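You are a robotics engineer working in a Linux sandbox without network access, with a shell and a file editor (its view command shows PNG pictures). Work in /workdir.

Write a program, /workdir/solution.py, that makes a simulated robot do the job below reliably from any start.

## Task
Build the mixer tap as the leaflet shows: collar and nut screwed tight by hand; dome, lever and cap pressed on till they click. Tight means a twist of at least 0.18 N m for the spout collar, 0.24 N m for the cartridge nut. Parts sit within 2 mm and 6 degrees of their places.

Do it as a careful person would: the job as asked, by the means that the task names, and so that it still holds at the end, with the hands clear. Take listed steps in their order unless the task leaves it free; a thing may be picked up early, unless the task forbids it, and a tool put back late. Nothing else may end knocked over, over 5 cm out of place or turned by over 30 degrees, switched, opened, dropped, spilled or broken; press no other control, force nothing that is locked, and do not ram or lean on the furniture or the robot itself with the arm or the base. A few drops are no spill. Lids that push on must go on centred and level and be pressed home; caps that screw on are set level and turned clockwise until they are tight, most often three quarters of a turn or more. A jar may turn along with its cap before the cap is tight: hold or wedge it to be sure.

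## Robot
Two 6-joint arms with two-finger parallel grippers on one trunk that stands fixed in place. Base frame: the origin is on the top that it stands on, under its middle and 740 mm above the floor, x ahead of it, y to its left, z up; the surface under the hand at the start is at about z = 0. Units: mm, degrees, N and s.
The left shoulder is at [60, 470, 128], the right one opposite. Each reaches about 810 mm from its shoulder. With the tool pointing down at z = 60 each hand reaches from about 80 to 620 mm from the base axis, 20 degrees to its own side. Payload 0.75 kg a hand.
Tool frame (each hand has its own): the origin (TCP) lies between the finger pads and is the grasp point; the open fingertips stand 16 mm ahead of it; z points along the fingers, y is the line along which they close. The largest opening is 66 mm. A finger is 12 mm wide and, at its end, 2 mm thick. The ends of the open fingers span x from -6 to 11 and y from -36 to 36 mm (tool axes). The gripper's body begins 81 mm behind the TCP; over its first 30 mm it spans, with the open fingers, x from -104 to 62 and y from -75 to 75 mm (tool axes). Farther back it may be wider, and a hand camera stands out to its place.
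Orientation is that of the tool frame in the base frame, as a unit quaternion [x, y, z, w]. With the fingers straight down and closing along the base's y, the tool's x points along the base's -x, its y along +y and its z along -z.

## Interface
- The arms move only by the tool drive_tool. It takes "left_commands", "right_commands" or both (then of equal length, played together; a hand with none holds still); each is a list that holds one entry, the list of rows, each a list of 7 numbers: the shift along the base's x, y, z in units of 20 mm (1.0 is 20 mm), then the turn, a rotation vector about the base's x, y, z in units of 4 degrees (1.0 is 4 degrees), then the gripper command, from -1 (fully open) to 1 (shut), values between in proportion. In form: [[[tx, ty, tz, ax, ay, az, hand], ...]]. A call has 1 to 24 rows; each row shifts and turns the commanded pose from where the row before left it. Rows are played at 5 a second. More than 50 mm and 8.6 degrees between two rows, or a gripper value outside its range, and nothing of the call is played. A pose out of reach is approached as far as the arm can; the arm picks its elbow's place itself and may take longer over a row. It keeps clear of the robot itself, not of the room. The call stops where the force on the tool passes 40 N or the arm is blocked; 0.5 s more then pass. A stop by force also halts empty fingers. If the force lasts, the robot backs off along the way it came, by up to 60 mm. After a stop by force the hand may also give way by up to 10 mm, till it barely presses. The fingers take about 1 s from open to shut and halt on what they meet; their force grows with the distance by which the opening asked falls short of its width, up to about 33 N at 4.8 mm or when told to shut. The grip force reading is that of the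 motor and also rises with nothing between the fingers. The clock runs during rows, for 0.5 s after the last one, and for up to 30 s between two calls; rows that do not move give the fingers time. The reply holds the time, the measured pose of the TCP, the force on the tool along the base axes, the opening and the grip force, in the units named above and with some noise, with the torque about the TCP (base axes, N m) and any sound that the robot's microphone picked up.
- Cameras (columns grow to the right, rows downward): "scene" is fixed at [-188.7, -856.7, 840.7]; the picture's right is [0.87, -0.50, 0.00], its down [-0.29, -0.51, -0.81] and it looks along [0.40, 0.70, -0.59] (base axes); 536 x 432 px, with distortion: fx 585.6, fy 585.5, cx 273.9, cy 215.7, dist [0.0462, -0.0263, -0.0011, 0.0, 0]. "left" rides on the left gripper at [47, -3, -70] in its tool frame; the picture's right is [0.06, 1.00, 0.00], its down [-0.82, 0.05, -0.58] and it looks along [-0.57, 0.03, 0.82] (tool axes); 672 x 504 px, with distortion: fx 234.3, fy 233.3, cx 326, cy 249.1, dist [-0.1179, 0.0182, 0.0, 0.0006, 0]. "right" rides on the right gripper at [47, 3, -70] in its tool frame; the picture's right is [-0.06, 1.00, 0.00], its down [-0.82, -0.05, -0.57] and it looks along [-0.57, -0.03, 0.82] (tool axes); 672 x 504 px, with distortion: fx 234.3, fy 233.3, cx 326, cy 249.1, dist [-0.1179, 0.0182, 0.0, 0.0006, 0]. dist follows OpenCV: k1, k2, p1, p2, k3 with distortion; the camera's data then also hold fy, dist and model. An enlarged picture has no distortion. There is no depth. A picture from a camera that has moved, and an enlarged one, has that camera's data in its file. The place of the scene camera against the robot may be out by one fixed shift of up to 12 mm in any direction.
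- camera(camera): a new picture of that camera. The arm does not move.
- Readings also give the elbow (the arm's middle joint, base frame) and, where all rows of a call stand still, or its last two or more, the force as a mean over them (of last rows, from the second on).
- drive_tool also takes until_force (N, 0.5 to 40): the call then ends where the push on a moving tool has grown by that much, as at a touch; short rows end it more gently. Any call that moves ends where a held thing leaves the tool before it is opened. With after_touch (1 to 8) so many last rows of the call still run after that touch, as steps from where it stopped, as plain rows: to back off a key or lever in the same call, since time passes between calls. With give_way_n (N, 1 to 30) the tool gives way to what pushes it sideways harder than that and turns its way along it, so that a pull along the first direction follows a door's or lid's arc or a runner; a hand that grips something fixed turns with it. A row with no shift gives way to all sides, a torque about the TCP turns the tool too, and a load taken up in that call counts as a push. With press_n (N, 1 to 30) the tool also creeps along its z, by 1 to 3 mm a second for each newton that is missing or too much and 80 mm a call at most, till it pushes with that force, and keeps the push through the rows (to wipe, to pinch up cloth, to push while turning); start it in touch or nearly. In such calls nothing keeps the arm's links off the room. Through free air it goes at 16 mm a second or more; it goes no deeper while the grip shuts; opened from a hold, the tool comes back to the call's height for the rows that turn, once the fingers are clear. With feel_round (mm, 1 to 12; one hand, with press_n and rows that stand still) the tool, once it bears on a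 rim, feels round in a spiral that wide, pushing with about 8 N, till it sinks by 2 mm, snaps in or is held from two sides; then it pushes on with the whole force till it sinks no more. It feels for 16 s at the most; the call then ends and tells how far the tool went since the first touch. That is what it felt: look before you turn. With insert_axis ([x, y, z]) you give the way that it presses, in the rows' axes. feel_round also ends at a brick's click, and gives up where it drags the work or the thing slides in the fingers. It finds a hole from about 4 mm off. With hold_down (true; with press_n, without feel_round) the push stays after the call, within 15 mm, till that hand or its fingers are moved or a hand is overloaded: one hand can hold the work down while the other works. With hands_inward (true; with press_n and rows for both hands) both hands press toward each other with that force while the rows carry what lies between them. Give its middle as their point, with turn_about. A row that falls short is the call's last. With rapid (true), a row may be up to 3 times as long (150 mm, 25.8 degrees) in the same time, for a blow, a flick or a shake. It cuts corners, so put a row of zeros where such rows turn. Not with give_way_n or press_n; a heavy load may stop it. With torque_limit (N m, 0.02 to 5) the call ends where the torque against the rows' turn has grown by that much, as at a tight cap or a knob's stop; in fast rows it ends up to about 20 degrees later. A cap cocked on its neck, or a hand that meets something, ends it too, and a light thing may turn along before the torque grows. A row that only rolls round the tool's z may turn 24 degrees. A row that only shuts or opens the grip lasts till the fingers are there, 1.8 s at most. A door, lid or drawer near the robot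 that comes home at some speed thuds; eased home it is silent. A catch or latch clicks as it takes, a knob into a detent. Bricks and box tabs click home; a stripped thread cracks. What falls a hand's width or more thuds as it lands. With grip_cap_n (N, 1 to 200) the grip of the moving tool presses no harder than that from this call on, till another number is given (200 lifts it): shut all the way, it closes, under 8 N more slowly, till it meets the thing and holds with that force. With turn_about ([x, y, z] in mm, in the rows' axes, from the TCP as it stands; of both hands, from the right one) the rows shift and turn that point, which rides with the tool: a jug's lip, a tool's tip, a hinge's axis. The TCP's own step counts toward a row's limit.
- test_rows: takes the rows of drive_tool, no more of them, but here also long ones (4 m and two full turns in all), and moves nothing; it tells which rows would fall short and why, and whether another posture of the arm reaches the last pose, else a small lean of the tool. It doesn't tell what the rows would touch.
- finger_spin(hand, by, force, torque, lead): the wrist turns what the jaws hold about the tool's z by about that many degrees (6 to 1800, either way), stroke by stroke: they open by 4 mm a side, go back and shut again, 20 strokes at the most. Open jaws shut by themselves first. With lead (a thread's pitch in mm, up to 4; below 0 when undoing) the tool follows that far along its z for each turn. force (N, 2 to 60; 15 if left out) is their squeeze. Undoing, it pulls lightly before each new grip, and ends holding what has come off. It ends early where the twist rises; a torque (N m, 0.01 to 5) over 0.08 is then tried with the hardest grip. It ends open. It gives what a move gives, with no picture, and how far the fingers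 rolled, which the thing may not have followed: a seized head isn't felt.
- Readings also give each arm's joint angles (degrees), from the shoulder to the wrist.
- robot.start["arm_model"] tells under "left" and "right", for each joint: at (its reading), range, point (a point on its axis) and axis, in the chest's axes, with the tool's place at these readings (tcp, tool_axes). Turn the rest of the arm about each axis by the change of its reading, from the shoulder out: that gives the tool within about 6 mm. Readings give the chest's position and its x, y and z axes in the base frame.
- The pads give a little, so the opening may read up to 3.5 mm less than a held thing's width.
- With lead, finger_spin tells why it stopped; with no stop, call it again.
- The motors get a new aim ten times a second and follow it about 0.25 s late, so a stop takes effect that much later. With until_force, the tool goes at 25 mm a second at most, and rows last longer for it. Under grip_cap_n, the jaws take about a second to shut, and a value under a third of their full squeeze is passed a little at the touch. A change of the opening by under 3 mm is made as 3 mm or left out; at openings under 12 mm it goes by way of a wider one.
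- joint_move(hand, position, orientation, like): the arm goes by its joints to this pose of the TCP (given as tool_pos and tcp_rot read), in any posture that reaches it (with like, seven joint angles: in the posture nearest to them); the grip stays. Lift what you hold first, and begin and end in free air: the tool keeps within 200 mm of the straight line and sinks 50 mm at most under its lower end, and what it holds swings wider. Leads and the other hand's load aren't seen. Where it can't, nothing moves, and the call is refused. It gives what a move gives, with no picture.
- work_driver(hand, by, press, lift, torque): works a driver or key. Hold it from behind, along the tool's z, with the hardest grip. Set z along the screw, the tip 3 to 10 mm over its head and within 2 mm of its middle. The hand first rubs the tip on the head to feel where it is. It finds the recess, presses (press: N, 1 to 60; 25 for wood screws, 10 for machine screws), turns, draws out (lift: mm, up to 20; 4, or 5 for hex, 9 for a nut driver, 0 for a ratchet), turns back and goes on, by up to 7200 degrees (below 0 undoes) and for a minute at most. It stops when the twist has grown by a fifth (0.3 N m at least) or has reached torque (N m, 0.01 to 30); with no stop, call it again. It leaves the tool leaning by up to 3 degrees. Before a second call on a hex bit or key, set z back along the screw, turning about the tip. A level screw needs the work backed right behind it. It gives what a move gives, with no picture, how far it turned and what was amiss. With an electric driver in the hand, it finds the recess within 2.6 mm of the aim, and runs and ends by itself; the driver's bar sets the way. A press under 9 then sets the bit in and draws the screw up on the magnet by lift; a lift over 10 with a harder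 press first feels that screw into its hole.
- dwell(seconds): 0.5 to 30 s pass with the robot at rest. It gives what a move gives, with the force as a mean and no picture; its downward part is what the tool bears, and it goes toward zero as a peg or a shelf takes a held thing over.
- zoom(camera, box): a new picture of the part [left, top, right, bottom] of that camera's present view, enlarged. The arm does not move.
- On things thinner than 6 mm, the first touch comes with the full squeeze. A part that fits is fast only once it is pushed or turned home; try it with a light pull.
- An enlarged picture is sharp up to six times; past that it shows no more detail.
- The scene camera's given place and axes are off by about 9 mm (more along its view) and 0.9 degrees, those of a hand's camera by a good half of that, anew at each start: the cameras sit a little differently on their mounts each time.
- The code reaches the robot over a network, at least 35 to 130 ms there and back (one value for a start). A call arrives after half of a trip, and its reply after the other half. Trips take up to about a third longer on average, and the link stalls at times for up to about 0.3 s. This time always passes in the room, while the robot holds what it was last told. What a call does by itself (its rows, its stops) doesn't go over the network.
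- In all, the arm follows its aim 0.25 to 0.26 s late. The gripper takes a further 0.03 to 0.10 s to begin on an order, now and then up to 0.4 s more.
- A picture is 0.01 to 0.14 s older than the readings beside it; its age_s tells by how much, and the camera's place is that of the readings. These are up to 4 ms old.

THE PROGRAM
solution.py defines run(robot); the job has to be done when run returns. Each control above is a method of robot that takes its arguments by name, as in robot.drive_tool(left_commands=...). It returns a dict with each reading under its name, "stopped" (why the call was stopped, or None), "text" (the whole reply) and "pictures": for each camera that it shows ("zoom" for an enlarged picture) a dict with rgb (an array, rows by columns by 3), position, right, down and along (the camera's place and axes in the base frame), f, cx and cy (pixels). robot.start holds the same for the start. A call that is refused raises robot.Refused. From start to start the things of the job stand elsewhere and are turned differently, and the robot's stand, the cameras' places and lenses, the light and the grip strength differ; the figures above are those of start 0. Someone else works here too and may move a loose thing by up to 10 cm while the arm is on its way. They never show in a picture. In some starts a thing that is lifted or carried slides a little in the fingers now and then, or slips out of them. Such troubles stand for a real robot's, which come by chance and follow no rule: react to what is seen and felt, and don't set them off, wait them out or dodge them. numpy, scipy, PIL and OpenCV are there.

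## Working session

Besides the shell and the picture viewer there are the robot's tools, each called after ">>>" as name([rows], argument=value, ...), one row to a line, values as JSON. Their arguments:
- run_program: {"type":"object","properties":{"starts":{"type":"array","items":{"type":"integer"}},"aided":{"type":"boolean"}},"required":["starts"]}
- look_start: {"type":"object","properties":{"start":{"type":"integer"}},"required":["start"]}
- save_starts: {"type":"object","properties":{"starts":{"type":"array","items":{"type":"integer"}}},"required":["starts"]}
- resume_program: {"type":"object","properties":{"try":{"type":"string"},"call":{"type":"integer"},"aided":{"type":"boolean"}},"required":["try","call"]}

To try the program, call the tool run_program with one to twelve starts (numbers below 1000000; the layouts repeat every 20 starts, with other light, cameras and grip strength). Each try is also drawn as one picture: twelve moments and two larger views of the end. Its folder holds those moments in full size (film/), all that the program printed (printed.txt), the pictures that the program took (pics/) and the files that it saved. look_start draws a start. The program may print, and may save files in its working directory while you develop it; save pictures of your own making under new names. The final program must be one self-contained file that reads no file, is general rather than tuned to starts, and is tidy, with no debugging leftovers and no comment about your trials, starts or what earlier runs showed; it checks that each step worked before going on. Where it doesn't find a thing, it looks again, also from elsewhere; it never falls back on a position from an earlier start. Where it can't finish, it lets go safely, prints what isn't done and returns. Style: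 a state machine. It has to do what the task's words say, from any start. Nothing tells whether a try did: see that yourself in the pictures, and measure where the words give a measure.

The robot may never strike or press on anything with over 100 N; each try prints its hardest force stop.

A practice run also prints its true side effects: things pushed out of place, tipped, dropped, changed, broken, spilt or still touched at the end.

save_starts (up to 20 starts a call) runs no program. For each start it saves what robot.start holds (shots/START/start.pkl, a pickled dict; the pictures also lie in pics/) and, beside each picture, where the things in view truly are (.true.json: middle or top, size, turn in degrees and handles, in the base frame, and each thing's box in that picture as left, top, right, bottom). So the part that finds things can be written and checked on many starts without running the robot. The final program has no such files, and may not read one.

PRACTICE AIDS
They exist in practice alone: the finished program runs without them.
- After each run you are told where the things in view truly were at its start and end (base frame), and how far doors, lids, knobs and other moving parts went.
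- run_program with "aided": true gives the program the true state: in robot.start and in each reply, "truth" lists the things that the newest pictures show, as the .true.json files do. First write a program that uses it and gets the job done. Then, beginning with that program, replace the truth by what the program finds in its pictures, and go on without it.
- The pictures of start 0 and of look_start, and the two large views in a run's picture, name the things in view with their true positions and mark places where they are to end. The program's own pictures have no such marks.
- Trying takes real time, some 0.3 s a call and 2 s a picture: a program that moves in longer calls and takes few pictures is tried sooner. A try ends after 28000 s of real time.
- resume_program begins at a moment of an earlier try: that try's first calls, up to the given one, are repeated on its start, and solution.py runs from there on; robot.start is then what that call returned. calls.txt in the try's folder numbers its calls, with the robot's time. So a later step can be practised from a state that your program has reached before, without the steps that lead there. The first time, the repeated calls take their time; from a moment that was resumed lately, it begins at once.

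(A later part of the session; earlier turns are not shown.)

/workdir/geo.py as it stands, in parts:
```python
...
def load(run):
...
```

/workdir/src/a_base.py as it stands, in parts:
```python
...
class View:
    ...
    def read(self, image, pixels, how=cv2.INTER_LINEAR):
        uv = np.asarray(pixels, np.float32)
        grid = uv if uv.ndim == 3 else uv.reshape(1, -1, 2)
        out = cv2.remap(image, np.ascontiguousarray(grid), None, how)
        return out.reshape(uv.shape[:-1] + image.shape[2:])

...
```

```bash
cd /workdir && cat src/c_chain.py && cat dry.py && cat t32.py
```

```text
# ---------------------------------------------------------------- kinematics

JOINTS = [0, 1, 3, 4, 5, 6]
REACH = 586.0


def camera_pose(picture):
    return pose(picture["position"], squared_up(np.c_[picture["right"], picture["down"], picture["along"]]))


class Chain:
    """An arm's kinematics, as its motors read them."""

    def __init__(self, start, hand):
        model, chest = start["arm_model"][hand], np.array(start["chest position"])
        self.zero = np.array(model["at"])[JOINTS]
        self.limits = np.array(model["range"])[JOINTS]
        self.points = np.array(model["point"])[JOINTS] + chest
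        self.axes = unit(np.array(model["axis"])[JOINTS])
        self.home = pose(model["tcp"] + chest, squared_up(np.transpose(model["tool_axes"])))

    def frames(self, q):
        """The tool's pose, and a point on each joint's axis with that axis."""
        R, t = np.eye(3), np.zeros(3)
        points, axes = np.empty((6, 3)), np.empty((6, 3))
        for k, vector in enumerate(self.axes * (q - self.zero)[:, None]):
            points[k], axes[k] = R @ self.points[k] + t, R @ self.axes[k]
            R = R @ rot(vector)
            t = points[k] - R @ self.points[k]
        return pose(t, R) @ self.home, points, axes

    def tool(self, q):
        return self.frames(q)[0]

    def slopes(self, q, point=np.zeros(3)):
        """The tool's pose, and how a degree of each joint shifts a point of the tool and turns it."""
        T, points, axes = self.frames(q)
        return T, np.vstack([np.radians(np.cross(axes, carry(T, point) - points)).T, axes.T])

    def joints(self, goal, near):
        """The joint angles for a pose, found from nearby ones; None if there are none."""
        q = np.array(near, float)
        for _ in range(30):
            T, slopes = self.slopes(q)
            miss = gap(goal, T)
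            if size(miss) < 1e-3:
                return q
            step = solve(slopes, miss, 0.01)
            q += step * min(1.0, 25 / np.abs(step).max())
        return None

    def stretch(self, T):
        """How far the wrist is from the shoulder."""
        return size(T[:3, 3] - size(self.home[:3, 3] - self.points[4]) * T[:3, 2] - self.points[1])

    def weight(self, q):
        """The torque that the arm's own weight puts on each joint."""
        T, points, axes = self.frames(q)
        middles = (points[1] + points[2]) / 2, (points[2] + points[4]) / 2, T[:3, 3] - 120 * T[:3, 2]
        return sum((np.cross(middle - points, -newtons * Z) * axes).sum(1) * (np.arange(6) < carried) / 1000
                   for middle, newtons, carried in zip(middles, (5.0, 5.0, 5.0), (2, 3, 6)))
"""dev: kinematic dry run of the whole job on a layout; perception is faked from runs 027/028"""
import os
os.chdir('/tmp'); exec(open('/workdir/data.py').read()); exec(open('/workdir/src/z_dev.py').read()); os.chdir('/workdir')
class Dry:
    class Refused(Exception): pass
    def __init__(s,start): s.start=start; s.log=[('',{},{})]; s.time=0; s.n0=0
    def drive_tool(s,**kw):
        rig=s.job.rig; s.r=dict(rig.reading); s.r['stopped']=None; s.r['text']=''
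        for arm in rig.arms:
            rows=kw.get(arm.hand+'_commands')
            if rows:
                s.time+=len(rows[0])/5+.5; q=arm.q; c=arm.chain.joints(arm.aim,q); c=wrap(c+[0,0,0,180,-2*c[4],180] if c[4]<0 else c)
                for _ in range(4): q=q+c-arm.command(q)
                T=arm.chain.tool(q); h=arm.hand; j=np.zeros(7); j[JOINTS]=q
                s.r[h+'_joint angles']=list(j); s.r[h+'_tool_pos']=list(T[:3,3]); s.r[h+'_opening']=arm.jaws or s.job.part.width-1
                if arm.jaws==s.job.part.tip_gap: s.r['text']='snap'
        s.r['time_s']=round(s.time); s.log.append(('',{},{})); return s.r
class F:
    def __init__(s,shape,views,guess,*a,**k): s.T=guess; s.score=.6; s.count=100
def pic(arm,*a): return None
Fit=F; Arm.picture=pic; Arm.close_up=pic; checkpoint=lambda *a:None; follow_tap=lambda *a:True; keyed=lambda T,v:T; fit_anew=lambda part,views,T,s=():F(0,0,T); say_part=lambda *a:None
def _screw(s): s.regrip(s.half); s.turn(-2*s.half); out.append(f'half{s.half}')
Winder.screw=_screw
_ov=overview
def overview(rig,sw):
    v=_ov(rig,sw); out.append(f'views{len(v)}'); return v
def say(*a):
    t=' '.join(map(str,a))
    if VERB: print(t)
    if a[0]=='   plan': out.append(f'{job.part.name[:4]} {a[1][0]}{a[3]}/{a[5]}'+(f'^{a[7][2]-job.part.grip:.0f}' if a[7][2]-job.part.grip>.1 else ''))
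    if a[0]=='   setting': out.append(f'c{a[1]}')
    if a[0]=='   place': out.append(f'LAY{a[1][:2].round()}')
VERB=sys.argv[1]=='-v'
for s in map(int,sys.argv[1+VERB:]):
    L=layout(s); prep(L); d=pickle.load(open(L['dir']+'/ck_seen.pkl','rb')); robot=Dry(d['start']); job=robot.job=Job(robot); rig=job.rig; rig.reading=d['reading']; out=[]; t0=time.time()
    rig.solids={k:[Solid(*x) for x in v] for k,v in d['solids'].items()}
    for a,x in zip(rig.arms,d['arms']): a.__dict__.update(x)
    def find_parts(rig,*a):
        rig.solids['leaflet']=[find_leaflet(L['over'])]; c=pickle.load(open(f'/tmp/cand{s}.pkl','rb')); P=pickle.load(open(f'/tmp/pin{s}.pkl','rb'))
        rig.solids['nest']=[box([-56,-186,0],[-4,-134,24])]
        for p in rig.parts:
            T=P.get(p.name,c[p.name][1]); t=thing(L,p.name)[0]
            if p.shape is RING or p.shape is CAP: T=pose([*T[:2,3],24.5])
            if p.name=='spout': T=pose([120,T[1,3],12.6],rot(-1.7*Y))
            if p.name=='lever' or p.name=='cartridge' and tilt(T)<20: T=T@pose(R=rot(wrap(t['yaw']+90*(p.name=='lever')-heading(T[:3,0]))*Z))
            rig.note(p,T)
    if os.environ.get("DBG"): exec(open(os.environ["DBG"]).read()); continue
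    job.run(job.scan); print(s,f'{robot.time:.0f}s cpu{time.time()-t0:.0f}',' '.join(out),flush=True)
import pickle,sys,re
import numpy as np
for s in sys.argv[2:]:
    d=f'runs/{sys.argv[1]}_start{s}'; log=pickle.load(open(d+'/log.pkl','rb')); txt=open(d+'/log.txt').read()
    st=re.findall(r'STATE (\w+) (.*?) (left|right) call (\d+)',txt)
    print('==',s)
    for a,b in zip(st,st[1:]):
        if a[0]=='screw' and int(b[3])-int(a[3])>12:
            out=[]
            for i in range(int(a[3]),min(len(log),int(b[3])+6)):
                t={x['name']:x for x in log[i][2].get('truth') or []}
                nm='spout collar' if a[1]=='collar' else 'cartridge nut'
                if nm in t and log[i][0] in('camera','zoom') and 'tap body' in t: out.append((i,t[nm]['yaw'],t['tap body']['yaw'],t.get('tap spout',{}).get('yaw'),t[nm]['centre'][2],t['tap body']['centre'][:2]))
            print(a[1],' '.join(f'{i}:{y:.0f},{b:.0f},{sp},z{z:.0f},{c[0]:.0f}/{c[1]:.0f}' for i,y,b,sp,z,c in out[:2]+out[-7:]))
```

```bash
cd /workdir && for s in 2 3 5 7 11; do echo == $s; awk '/STATE insert cartridge/{f=1} f{print} /STATE (fasten|recover)/{if(f&&++n>=1)exit}' runs/030_start$s/log.txt | grep -v " miss\|refit" | cut -c1-150 | head -24; done
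```

```text
== 2
STATE insert cartridge left call 352 t 847.9 real 3024
   hover [ -0.52  -0.07 162.1 ] [ 3.5 -4.7  1.7]
        sink [ -0.51   0.25 159.25] 1.6 [ 3.4 -3.6  1. ]
        sink [ -0.4   -0.4  159.16] 6.1 [ 2.8 -3.4  4.3]
        sink [ -0.25  -0.79 159.13] 10.5 [ 1.9 -2.2  6.2]
    key 0 0.651 next 0.28
   part [ -0.25  -0.85 158.84] tilt 1.2 yaw 5.1 truth d [3.6 6.1 0.7] tilt 1 yaw 177.0 open 22.4
SETBACK cartridge insert it has caught at the rim
STATE recover cartridge left call 362 t 859.8 real 3069
== 3
STATE insert cartridge left call 295 t 678.1 real 2567
   hover [ -1.1    0.78 161.38] [ 2.6 -5.3  1. ]
        sink [ -0.42   0.68 159.45] 2.6 [ 3.4 -5.   0.3]
        sink [ -0.22   0.3  157.45] 5.1 [ 4.  -6.4  1.6]
        sink [  0.01  -0.3  156.81] 8.9 [ 3.  -6.1  2.9]
        sink [ -0.23   0.12 155.69] 11.6 [ 2.8 -5.6  1.1]
        sink [ -0.49   0.83 152.86] 11.4 [ 2.6 -4.6  1.3]
    key 0 0.551 next 0.22
   part [  0.43  -0.36 152.96] tilt 2.8 yaw 34.1 truth d [-0.6  0.4 -0.4] tilt 2 yaw 35.0 open 22.4
        sink [  0.74  -0.59 126.14] 3.9 [-1.8  4.8  1.9]
        sink [  0.82  -0.87 122.35] 4.7 [-0.8  2.   2.6]
   down [  0.82  -0.87 122.35] 0.7 [-0.8  2.   2.6]
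SETBACK cartridge insert it does not go down
STATE recover cartridge left call 308 t 697.0 real 2673
== 5
STATE insert cartridge right call 339 t 775.3 real 2739
   hover [ -0.61  -0.45 161.42] [1.4 1.7 1.2]
        sink [ -0.72  -0.34 158.94] 2.0 [1.7 1.5 0.8]
        sink [  0.34   0.19 157.09] 4.7 [1.6 1.  1.7]
        sink [  0.58  -0.07 153.89] 5.6 [1.6 1.1 1.7]
        sink [  0.45   0.02 151.82] 6.0 [1.1 2.3 1.5]
    key 0 0.558 next 0.019
   part [  0.53   0.27 152.  ] tilt 2.1 yaw 106.4 truth d [ 0.  -0.1 -0.5] tilt 2 yaw 105.0 open 22.7
        sink [  2.19   3.54 139.75] 4.2 [-4.9 -6.3 11.1]
   down [  2.19   3.54 139.75] 2.1 [-4.9 -6.3 11.1]
SETBACK cartridge insert it does not go down
STATE recover cartridge right call 351 t 794.3 real 2830
== 7
== 11
STATE insert cartridge right call 279 t 663.2 real 2507
   hover [ -0.92  -0.9  162.07] [3.4 4.2 1.8]
        sink [ -1.51  -1.11 158.39] 0.8 [2.4 4.6 0.8]
        sink [ -0.26  -0.77 156.04] 3.0 [4.1 5.  3.2]
        sink [ -0.37  -0.76 152.55] 2.5 [3.1 4.9 1.7]
    key 0 0.166 next 0.014
   part [ -0.11  -0.36 152.69] tilt 2.3 yaw -89.1 truth d [ 0.6  0.4 -0.2] tilt 2 yaw -90.0 open 22.5
        sink [  2.71   3.38 134.53] 3.3 [-4.4 -4.7 11.1]
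        sink [  2.93   3.48 133.35] 6.6 [-5.3 -7.6 12.8]
   down [  2.93   3.48 133.35] 2.3 [-5.3 -7.6 12.8]
SETBACK cartridge insert it does not go down
STATE recover cartridge right call 291 t 682.2 real 2604
```

```bash
cd /workdir && awk '/STATE insert cartridge/{f=1} f{print} /STATE screw nut/{exit}' runs/030_start6/log.txt | grep -v " miss\|refit" | cut -c1-150; grep -h "sink" runs/030_start6/log.txt | head -24
```

```text
STATE insert cartridge right call 339 t 867.5 real 3263
   hover [ -0.41  -0.01 161.98] [3.1 4.6 1.1]
        sink [ -0.3   -0.01 157.88] 0.4 [3.2 2.9 0.4]
        sink [ -0.53  -0.37 152.19] 0 [3.6 5.  1.7]
    key 358 0.139 next 0.006
   part [ -1.42  -2.11 152.12] tilt 0.9 yaw -90.6 truth d [-0.3  0.6  0.4] tilt 2 yaw -90.0 open 22.7
        sink [  1.57   1.83 126.24] 0.9 [-2.  -2.6  2.2]
        sink [  1.83   1.93 123.48] 2.6 [-0.7 -1.1  2.8]
        sink [  1.75   2.04 119.27] 2.9 [-2.6 -1.2  2. ]
        sink [  1.96   2.35 114.83] 3.0 [-1.6 -1.2  1.7]
        sink [  2.02   2.52 114.08] 5.1 [-2.6 -3.7  8.5]
   down [  2.02   2.52 114.08] 1.7 [-2.6 -3.7  8.5]
STATE fasten cartridge right call 359 t 897.5 real 3409
STATE inspect cartridge right call 359 t 897.5 real 3409
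   inspected cartridge 0.61 46 [-0.28 -0.48  0.5   0.1   0.14  0.  ]
   part [ -0.28  -0.48 114.  ] tilt 0.2 yaw -90.0 truth d [ 0.2  0.7 -0.5] tilt 0 yaw -88.0 open 65.5
STATE choose cartridge right call 363 t 901.9 real 3423
STATE examine nut right call 363 t 901.9 real 3423
   examined 0.61 217 [ 0.09 -1.55  0.26  0.45 -1.25 -0.01]
   part [153.17 -94.34  12.26] tilt 1.3 yaw -0.0 truth d [ 0.1  0.4 -0.3] tilt 0 yaw 50.0 open 65.5
STATE grasp nut right call 365 t 908.5 real 3437
   plan right yaw 35 lean 26 pad [ 0.  0. 19.]
   at part [ 0.26  0.27  0.76 -0.3   1.75 -1.27] [-0.3  1.   0.6]
   part [153.97 -93.13  36.16] tilt 1.5 yaw 1.3 truth d [-0.7  0.1  0.8] tilt 1 yaw 51.0 open 39.8
STATE bring nut right call 376 t 932.2 real 3504
   setting 0.0 20
   part [  0.66   2.38 223.22] tilt 1.3 yaw 21.0 truth d [-0.4 -0.3  0.8] tilt 1 yaw 70.0 open 39.8
STATE insert nut right call 380 t 942.7 real 3543
   hover [  0.44  -0.65 180.08] [2.9 4.1 1.1]
        sink [  0.28  -1.02 175.  ] 0 [2.  4.5 1.3]
        sink [  0.35  -0.74 172.92] 1.9 [3.  3.6 0.3]
        sink [ -0.12  -0.64 169.91] 1.4 [1.8 4.1 0.2]
   part [ -0.34  -1.05 169.84] tilt 0.9 yaw 21.1 truth d [-0.5 -0.   0.2] tilt 1 yaw 70.0 open 39.8
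        sink [ -0.35  -1.15 165.31] 0 [3.  5.6 0.5]
        sink [ -0.52  -1.2  162.47] 1.7 [3.5 3.2 0.4]
        sink [ -0.06  -0.49 159.91] 3.6 [3.2 3.9 1.7]
        sink [  0.03  -0.7  157.  ] 5.1 [3.5 4.  1.8]
        sink [  0.23  -0.51 157.02] 7.6 [1.7 3.6 5.6]
   down [  0.23  -0.51 157.02] 1.4 [1.7 3.6 5.6]
STATE fasten nut right call 393 t 961.7 real 3638
STATE screw nut right call 393 t 961.7 real 3638
        sink [ -0.47   0.96 161.98] 1.1 [ 3.5 -5.9  1.2]
        sink [ -0.49   0.42 159.94] 3.5 [ 4.  -4.7  1.3]
        sink [ -0.46   0.42 158.6 ] 5.1 [ 3.7 -5.3  1.1]
        sink [ -0.69   0.43 154.56] 3.6 [ 4.9 -6.9  1.4]
        sink [ -0.18  -0.25 101.86] 0.6 [0.9 1.3 2.2]
        sink [-0.3  -0.36 96.91] 0.1 [-0.5  0.1  1.6]
        sink [ -2.41 158.15  18.81] 4.0 [-0.7 -1.1  5.7]
        sink [ -1.38  -0.33 160.38] 0.4 [ 4.6  3.9 -2.8]
        sink [ -1.11   0.19 159.73] 3.2 [ 5.6  4.5 -0.9]
        sink [ -0.69   0.2  157.12] 3.3 [ 4.7  2.6 -1.7]
        sink [ 0.56 -0.66 96.2 ] 0 [ 0.4  1.1 -0.1]
        sink [ 0.81 -0.26 95.66] 2.2 [-0.1 -0.3  2.1]
        sink [ 0.89  0.08 95.4 ] 4.4 [-2.4 -3.7  3.7]
        sink [ 0.81  0.11 95.3 ] 6.8 [-1.1 -2.1  5.6]
        sink [ -0.59   0.99 161.89] 0.3 [ 3.7 -5.   0.4]
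        sink [ -0.72   0.47 158.34] 1.3 [ 3.8 -5.3  0.8]
        sink [ -0.77   0.61 156.18] 1.6 [ 2.  -6.1  1.3]
        sink [  0.37   0.74 151.89] 0.9 [ 5.3 -6.8  1.4]
        sink [ -0.     0.54 150.85] 2.4 [ 3.8 -6.1  0.4]
        sink [  0.17   0.51 149.44] 3.5 [ 4.1 -5.5  0.8]
        sink [ -1.38   0.33 161.19] 0.6 [ 3.7 -5.   0.4]
        sink [ -0.85   0.55 158.04] 1.7 [ 4.8 -6.2  1.6]
        sink [ -0.65   0.49 156.64] 2.8 [ 4.2 -6.2  0.5]
        sink [ -1.06   0.92 153.46] 1.1 [ 3.5 -5.7 -1. ]
```

```bash
cd /workdir && for s in 0 2 3 5 6 7 11 12; do echo == $s; awk '/STATE examine spout/{f=1} f{print} /STATE (fasten spout|recover)/{if(f)exit}' runs/030_start$s/log.txt | grep "plan\|part \|SETB\|setting\|place" | cut -c1-140 | head -9; done
```

```text
== 0
   part [120.33 170.44  13.62] tilt 1.4 yaw -0.6 truth d [ 0.1 -0.7 -1.8] tilt 2 yaw 0.0 open 65.9
   plan left yaw -61 lean 30 pad [-0. -0. 42.]
   at part [0.11 0.75 0.05 0.19 0.37 0.16] [1.  0.2 1. ]
   part [125.49 162.06  70.29] tilt 16.5 yaw -4.1 truth d [ 0.3 -0.2 -0.3] tilt 16 yaw -6.0 open 50.8
   setting inf 0
   place [-40.   200.    13.02] [-0.03 -0.03  1.  ] [0.64 0.77 0.04]
   part [-40.88 199.98  33.  ] tilt 2.2 yaw 50.2 truth d [-0.1 -0.2  0.2] tilt 2 yaw 50.0 open 50.8
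   part [-38.23 203.98  20.32] tilt 17.6 yaw 52.9 truth d [-0.5 -0.2  0.1] tilt 18 yaw 52.0 open 65.7
   plan right yaw 80 lean 46 pad [-0. -0. 42.]
== 2
   part [120.59 170.14  14.17] tilt 2.6 yaw 0.2 truth d [ 0.8 -0.1 -0.6] tilt 2 yaw 0.0 open 65.7
   plan left yaw -64 lean 31 pad [-0.  0. 42.]
   at part [ 0.58 -0.   -0.55  0.35  0.3  -0.03] [0.8 0.2 0.8]
   part [119.73 170.06  66.23] tilt 4.2 yaw -1.2 truth d [ 0.3 -0.2  0.8] tilt 4 yaw -1.0 open 51.7
   setting 0.2 0
   part [  0.16   0.2  170.02] tilt 0.9 yaw -0.9 truth d [ 0.2  0.2 -0.2] tilt 1 yaw -1.0 open 51.7
   part [ -0.3   -0.02 157.09] tilt 0.3 yaw -0.6 truth d [ 0.  -0.5  0.3] tilt 1 yaw 0.0 open 51.7
== 3
   part [120.69 170.06  14.65] tilt 2.4 yaw -0.2 truth d [ 0.6 -0.4 -1.3] tilt 2 yaw 0.0 open 65.9
   plan left yaw -64 lean 41 pad [-0.  0. 42.]
   at part [ 0.3   0.11 -0.29  0.1   0.36  0.17] [-0.1  0.9  1.8]
   part [119.37 168.79  66.54] tilt 1.6 yaw -1.7 truth d [-0.7 -1.1 -0.2] tilt 2 yaw -1.0 open 51.5
   setting 0.2 0
   part [  0.22  -2.07 166.61] tilt 1.2 yaw -0.5 truth d [-0.6 -0.7 -0.3] tilt 1 yaw 0.0 open 51.5
   part [ -0.52   0.61 157.59] tilt 1.1 yaw -0.2 truth d [-0.2 -0.3 -0.2] tilt 2 yaw 0.0 open 51.5
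== 5
   part [120.72 170.2   14.81] tilt 2.6 yaw -0.2 truth d [ 0.7 -0.8 -1.3] tilt 2 yaw 0.0 open 66.0
   plan left yaw -68 lean 41 pad [ 0. -0. 42.]
   at part [ 0.27  0.09  0.36 -0.18  0.22  0.17] [0.7 0.3 1.4]
   part [119.24 170.03  67.46] tilt 2.1 yaw -1.0 truth d [-0.2 -0.7 -0.5] tilt 2 yaw -1.0 open 51.7
   setting 0.3 0
   part [  0.61  -1.15 168.83] tilt 1.3 yaw -0.3 truth d [ 0.1 -0.3  0.5] tilt 1 yaw 0.0 open 51.7
   part [ -0.63   0.66 154.66] tilt 0.8 yaw -0.1 truth d [ 0.2 -0.2  0.6] tilt 1 yaw 0.0 open 51.7
== 6
   part [119.69 170.86  13.4 ] tilt 3.3 yaw -2.7 truth d [-1.7 -2.4 -5.9] tilt 2 yaw 0.0 open 66.0
   plan left yaw -67 lean 27 pad [ 0. -0. 42.]
   at part [ 0.32 -0.11 -0.39 -0.02  0.39  0.19] [0.6 0.5 1.3]
   part [121.94 163.17  68.35] tilt 11.4 yaw 2.1 truth d [-0.3 -0.1 -0.9] tilt 11 yaw 1.0 open 51.8
   setting inf 0
   place [  0.   160.    13.55] [-0.03 -0.05  1.  ] [ 0.64 -0.77 -0.02]
   part [-13.66 149.83  37.1 ] tilt 22.3 yaw -44.8 truth d [ -5.2  -8.  -16.1] tilt 37 yaw -45.0 open 51.4
SETBACK spout examine it is not where it was seen
== 7
   part [121.   170.13  14.15] tilt 1.4 yaw -0.6 truth d [-0.5 -0.5 -2.3] tilt 2 yaw 0.0 open 66.1
   plan left yaw -66 lean 30 pad [ 0.  0. 42.]
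   at part [ 0.13 -0.08  1.44 -0.09 -0.37 -0.14] [-0.8  1.2  0.2]
   part [119.45 169.96  68.98] tilt 2.4 yaw -0.7 truth d [-0.4  0.3  0.1] tilt 2 yaw -1.0 open 51.7
   setting 0.3 0
   part [  0.49   1.89 175.28] tilt 0.6 yaw -0.8 truth d [ 0.1 -0.4 -0.1] tilt 1 yaw -1.0 open 51.7
   part [ -0.57   0.72 156.9 ] tilt 0.2 yaw -0.2 truth d [ 0.1 -0.8  0.2] tilt 1 yaw 0.0 open 51.7
== 11
   part [120.16 170.45  14.14] tilt 2.7 yaw 0.3 truth d [ 1.3 -0.2 -0.4] tilt 2 yaw 0.0 open 65.9
   plan left yaw -66 lean 31 pad [ 0. -0. 42.]
   at part [ 0.43 -1.22  0.4   0.13  0.41 -0.41] [ 0.  -0.2  1.9]
   part [119.77 169.83  68.69] tilt 3.8 yaw -0.9 truth d [ 1.1 -0.3 -0.1] tilt 4 yaw -1.0 open 51.7
   setting 0.2 0
   part [  4.01  -1.34 171.49] tilt 3.8 yaw -0.5 truth d [ 0.8 -0.7  0. ] tilt 4 yaw 0.0 open 51.7
   part [  0.07  -0.04 156.1 ] tilt 0.8 yaw 0.1 truth d [ 0.6 -0.3  0.3] tilt 1 yaw 0.0 open 51.7
== 12
   part [119.83 170.81  13.94] tilt 1.6 yaw -0.6 truth d [ 0.8 -1.  -1.9] tilt 2 yaw 0.0 open 65.9
   plan left yaw -62 lean 30 pad [-0.  0. 42.]
   at part [0.74 0.2  0.23 0.19 0.01 0.22] [ 0.2 -0.4  1. ]
SETBACK spout grasp the left arm stopped: stopped in row 14 (left hand): the held thing left the tool; the commanded pose is now the measure
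```

```bash
cd /workdir && cat > t33.py <<'E'
import pickle,sys,re
for s in sys.argv[2:]:
    d=f'runs/{sys.argv[1]}_start{s}'; log=pickle.load(open(d+'/log.pkl','rb')); txt=open(d+'/log.txt').read()
    st=re.findall(r'STATE (\w+) (.*?) (left|right) call (\d+)',txt)
    a=next((int(x[3]) for x in st if x[0]=='inspect' and x[1]=='spout'),None)
    if a is None: continue
    out=[]; last=None
    for i in range(a,len(log)):
        t={x['name']:x for x in log[i][2].get('truth') or []}
        if log[i][0] in('camera','zoom') and 'tap spout' in t and 'tap body' in t:
            y=(t['tap spout']['yaw']-t['tap body']['yaw']+180)%360-180
            if y!=last: out.append(f"{i}:{y:.0f}[{[x for x in st if int(x[3])<=i][-1][0][:4]} {[x for x in st if int(x[3])<=i][-1][1][:3]}]"); last=y
    print(s,' '.join(out))
E
python t33.py 030 2 3 5 6 7 11; grep -h "stopped" runs/030_start12/log.txt | head -2 | cut -c1-400; python - <<'E'
import pickle
log=pickle.load(open('/workdir/runs/030_start6/log.pkl','rb'))
t=[x for x in log[321][2]['truth'] if x['name'] in('spout collar','tap spout')]; print(t)
E
```

```text
2 142:0[insp spo] 306:-1[scre col] 311:-2[scre col] 324:-3[scre col]
3 123:0[insp spo] 261:-2[scre col] 269:-3[insp col]
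5 139:0[insp spo] 271:-1[scre col] 277:-2[scre col] 295:-3[insp col] 460:-4[key car]
6 185:-1[insp spo] 255:0[scre col] 306:-1[scre col] 312:-2[scre col] 321:-3[insp col] 454:-4[scre nut] 463:-3[scre nut] 475:-4[scre nut] 481:-3[scre nut]
7 132:0[insp spo] 284:-1[scre col] 289:-3[scre col]
11 123:0[insp spo] 244:-1[scre col] 250:-3[scre col] 261:-4[insp col]
   # 99 drive_tool stopped in row 14 (left hand): the held thing left the tool; the commanded pose is now the measured one
SETBACK spout grasp the left arm stopped: stopped in row 14 (left hand): the held thing left the tool; the commanded pose is now the measured one
[{'name': 'tap spout', 'centre': [296.0, -10.0, 136.0], 'size': [52.0, 200.0, 84.0], 'yaw': -93.0, 'tilt': 1, 'foot_top_z': [92.0, 180.0]}, {'name': 'spout collar', 'centre': [370.0, -14.0, 156.0], 'size': [52.0, 52.0, 14.0], 'yaw': -116.0, 'tilt': 0, 'foot_top_z': [149.0, 163.0]}]
```

```bash
cd /workdir && grep -h "inspected" runs/030_start*/log.txt | sort | cut -c1-120; cat src/g_shape.py | sed -n 60,180p
```

```text
   inspected cartridge 0.61 46 [-0.28 -0.48  0.5   0.1   0.14  0.  ]
   inspected collar 0.55 223 [ 0.07 -0.21  0.54  0.34 -0.19 -0.  ]
   inspected collar 0.56 202 [ 0.31  4.77  0.36  0.4   0.03 -0.  ]
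   inspected collar 0.58 232 [ 0.05 -0.29  0.33  0.15 -0.12  0.  ]
   inspected collar 0.59 224 [ 0.38 -0.22  0.5   0.29 -0.19  0.01]
   inspected collar 0.6 222 [ 0.26 -0.27  0.23  0.29 -0.07  0.  ]
   inspected lower slide ring 0.55 147 [-0.39  0.25  1.34  0.26 -0.39 -0.  ]
   inspected lower slide ring 0.55 153 [-0.57  0.35  0.73 -0.54 -0.61  0.  ]
   inspected lower slide ring 0.57 148 [-0.39  0.1   0.71  0.84  0.39 -0.  ]
   inspected lower slide ring 0.57 149 [-0.36  0.21  0.96  0.16 -0.02 -0.  ]
   inspected lower slide ring 0.57 151 [-0.49  0.43  0.76 -0.79 -0.57  0.  ]
   inspected lower slide ring 0.57 153 [-0.57  0.43  0.9  -0.49 -0.44  0.  ]
   inspected lower slide ring 0.58 149 [-0.37  0.19  0.98 -0.56 -0.42 -0.01]
   inspected lower slide ring 0.58 154 [-0.9   0.31  1.11 -0.59 -0.77 -0.02]
   inspected spout 0.5 438 [ 1.15  0.67 -0.3  -0.32 -3.18 -1.88]
   inspected spout 0.52 434 [-0.19  0.58  1.59  0.24 -0.8  -1.19]
   inspected spout 0.53 430 [ 0.42  0.16  1.56 -0.49 -2.14  0.03]
   inspected spout 0.53 434 [ 0.19 -0.2   1.29  0.19 -1.54  1.7 ]
   inspected spout 0.54 435 [ 0.22  0.51  1.95 -0.05 -1.8  -0.34]
   inspected spout 0.54 451 [ 0.3   0.9   1.8   0.11 -1.28 -0.89]
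   inspected spout 0.56 436 [ 0.28  0.54  1.63 -0.17 -2.   -0.09]
   inspected upper slide ring 0.54 147 [-0.72  0.48  1.19  0.06 -1.84 -0.  ]
   inspected upper slide ring 0.55 150 [-0.33  0.55  1.1  -0.29 -1.98 -0.01]
   inspected upper slide ring 0.56 147 [-0.56  0.55  1.12 -0.27 -2.25 -0.01]
   inspected upper slide ring 0.56 149 [-0.81  0.27  1.03 -0.08 -1.91 -0.01]
   inspected upper slide ring 0.56 150 [-0.33  0.75  1.35  0.13 -2.23 -0.  ]
   inspected upper slide ring 0.57 146 [-0.54  0.2   0.99 -0.13 -1.63 -0.  ]
   inspected upper slide ring 0.58 153 [-0.79  0.91  1.61 -0.46 -2.3  -0.01]
        shown = ~self.contains(points[:, None] + rays[:, None] * np.geomspace(0.4, 90, 44)[:, None]).any(1)
        return points[shown], unit(np.cross(runs, rays))[shown]

    def sketch(self, eye):
        """Fewer and rougher edges of a turned body, which are kept for eyes at the same angle to it."""
        angle = 3 * round(between(eye - self.core, Z) / 3)
        if angle not in self.sketches:
            points, normals = self.edges(self.core + 350 * rot(angle * Y) @ Z)
            some = np.linspace(0, len(points) - 1, min(90, len(points))).astype(int)
            self.sketches[angle] = points[some], normals[some]
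        R = rot(heading(eye) * Z)
        return [vectors @ R.T for vectors in self.sketches[angle]]


def visible_edges(shape, T, view, screens):
    """The part's edges that neither the fingers nor other solids hide from a view."""
    points, normals = shape.edges(carry(inverse(T), view.eye))
    points, normals = carry(T, points), normals @ T[:3, :3].T
    shown = view.shows(view.pixels(points))
    if screens:
        samples = points[:, None] + unit(view.eye - points)[:, None] * np.geomspace(2, 120, 24)[:, None]
        for solid in screens:
            shown &= solid.distance(samples).min(1) > 0
    return points[shown], normals[shown]


def edge_strength(view, points, normals, offsets):
    """How sharp an edge the picture has at each offset along the normals, from 0 to 1."""
    runs = unit(np.cross(normals, view.eye - points))
    pixel = size(view.eye - points.mean(0)) / view.f[0]
    step = offsets[1] - offsets[0]
    extra = int(np.ceil(4 * pixel / step)) + 1
    line = points[:, None] + normals[:, None] * (offsets[0] + step * np.arange(-extra, len(offsets) + extra))[:, None]
    colours = sum(view.read(view.tones, view.pixels(line + runs[:, None] * s)) for s in (-0.8, -0.27, 0.27, 0.8)) / 4
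    fine, broad = (gaussian_filter1d(colours, max(0.5, width * pixel / step), 1, order=1) for width in (0.7, 2.0))
    sharp = np.maximum(np.linalg.norm(fine, axis=-1) - np.linalg.norm(broad, axis=-1), 0)[:, extra:-extra] * pixel / step
    return sharp / (sharp + 0.012)


class Evidence:
    """The edges that pictures have near those of a part in a supposed pose."""

    def __init__(self, shape, views, T, span, screens):
        self.step = max(0.08, span / 50)
        self.offsets = np.arange(-span, span, self.step)
        found = [(view, *visible_edges(shape, T, view, screens)) for view in views]
        found = [(points, normals, edge_strength(view, points, normals, self.offsets))
                 for view, points, normals in found if len(points) > 5]
        self.count = sum(len(points) for points, _, _ in found)
        if found:
            points, normals, self.strength = (np.vstack(column) for column in zip(*found))
            points, normals = carry(inverse(T), points) - shape.pivot, normals @ T[:3, :3]
            self.slopes = np.c_[normals, np.radians(np.cross(points, normals))]

    def _look_up(self, table, steps):
        cells = np.round((steps @ self.slopes.T - self.offsets[0]) / self.step).astype(int)
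        return table[np.arange(self.count), np.clip(cells, 0, len(self.offsets) - 1)]

    def draw_in(self, steps, widths, before, spread):
        """Lets each of many small changes of the pose settle on the nearest edges."""
        squares = (self.slopes[:, :, None] * self.slopes[:, None]).reshape(-1, 36)
        for width in widths:
            mass, moment = (gaussian_filter1d(self.strength * factor, width / self.step, 1, mode="constant") * 2.5 * width
                            for factor in (1, self.offsets))
            aims, weights = moment / (mass + 1e-9), mass / (mass + 0.08) / (3 * width) ** 2
            for _ in range(3):
                weight = self._look_up(weights, steps)
                pull = (weight * self._look_up(aims, steps)) @ self.slopes - before / spread ** 2
                steps = np.linalg.solve((weight @ squares).reshape(-1, 6, 6) + np.diag(spread ** -2), pull[..., None])[..., 0]
        return steps

    def scores(self, steps):
        near = maximum_filter1d(self.strength, 2 * round(0.3 / self.step) + 1, 1)
        return self._look_up(near, steps).mean(1) - near.mean() / 2


class Fit:
    """The pose near a guess at which a part's edges agree best with the pictures.

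    spread tells how far off the guess may be along each of its own axes (mm) and about it (degrees).
    """

    def __init__(self, shape, views, guess, spread=(2, 2, 2, 3, 3, 3), screens=()):
        self.T, self.score, self.count = guess, 0.0, 0
        spread = np.array(spread, float)
        reach = spread[:3].max() + np.radians(spread[3:].max()) * shape.radius / 2
        evidence = Evidence(shape, views, guess, 2.5 * reach + 1.5, screens)
        if not evidence.count:
            return
        chance, steps, best = np.random.default_rng(0), np.zeros((1, 6)), -np.inf
        for scatter, width in ((1.1, max(0.6, reach / 4)), (0.7, 0.7), (0.6, 0.5), (0.4, 0.5)):
            tries = steps[chance.integers(len(steps), size=160)] + chance.normal(size=(160, 6)) * spread * scatter
            steps = evidence.draw_in(np.vstack([steps, tries]), np.geomspace(width, 0.35, 3), np.zeros(6), 2 * spread)
            merits, kept = evidence.scores(steps) - 0.004 * np.square(steps / spread).sum(1), []
            for _ in range(6):
                kept.append(steps[merits.argmax()])
                merits[np.abs((steps - kept[-1]) @ evidence.slopes.T).mean(1) < 0.3] = -np.inf
            steps = np.array(kept)
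        for total in steps[:3]:
            T = shape.stepped(guess, total)
            for widths in ((0.6, 0.45, 0.35), (0.3, 0.25)):
                close = Evidence(shape, views, T, 3.0, screens)
                if not close.count:
                    break
                step = close.draw_in(np.zeros((1, 6)), widths, total, 2 * spread)
                T, total, score = shape.stepped(T, step[0]), total + step[0], float(close.scores(step)[0])
            else:
                merit = score - 0.004 * np.square(total / spread).sum()
                if merit > best:
                    self.T, self.score, self.count, best = T, score, close.count, merit


def pinpoint(shape, views, guess, screens):
    """The fit from a rough guess, whose lean may be well off."""
    fits = []
    for axis in directions(18, 18):
        T = shape.stepped(guess, np.r_[0, 0, 0, rotvec(upright_to(axis))])
        fits.append(Fit(shape.turned, views, T, (2.5, 2.5, 2.5, 6, 6, 0.01), screens))
        if fits[-1].score > 0.55:
            break
    return Fit(shape.turned, views, max(fits, key=lambda fit: fit.score).T, (1, 1, 1.5, 3, 3, 0.01), screens)
```

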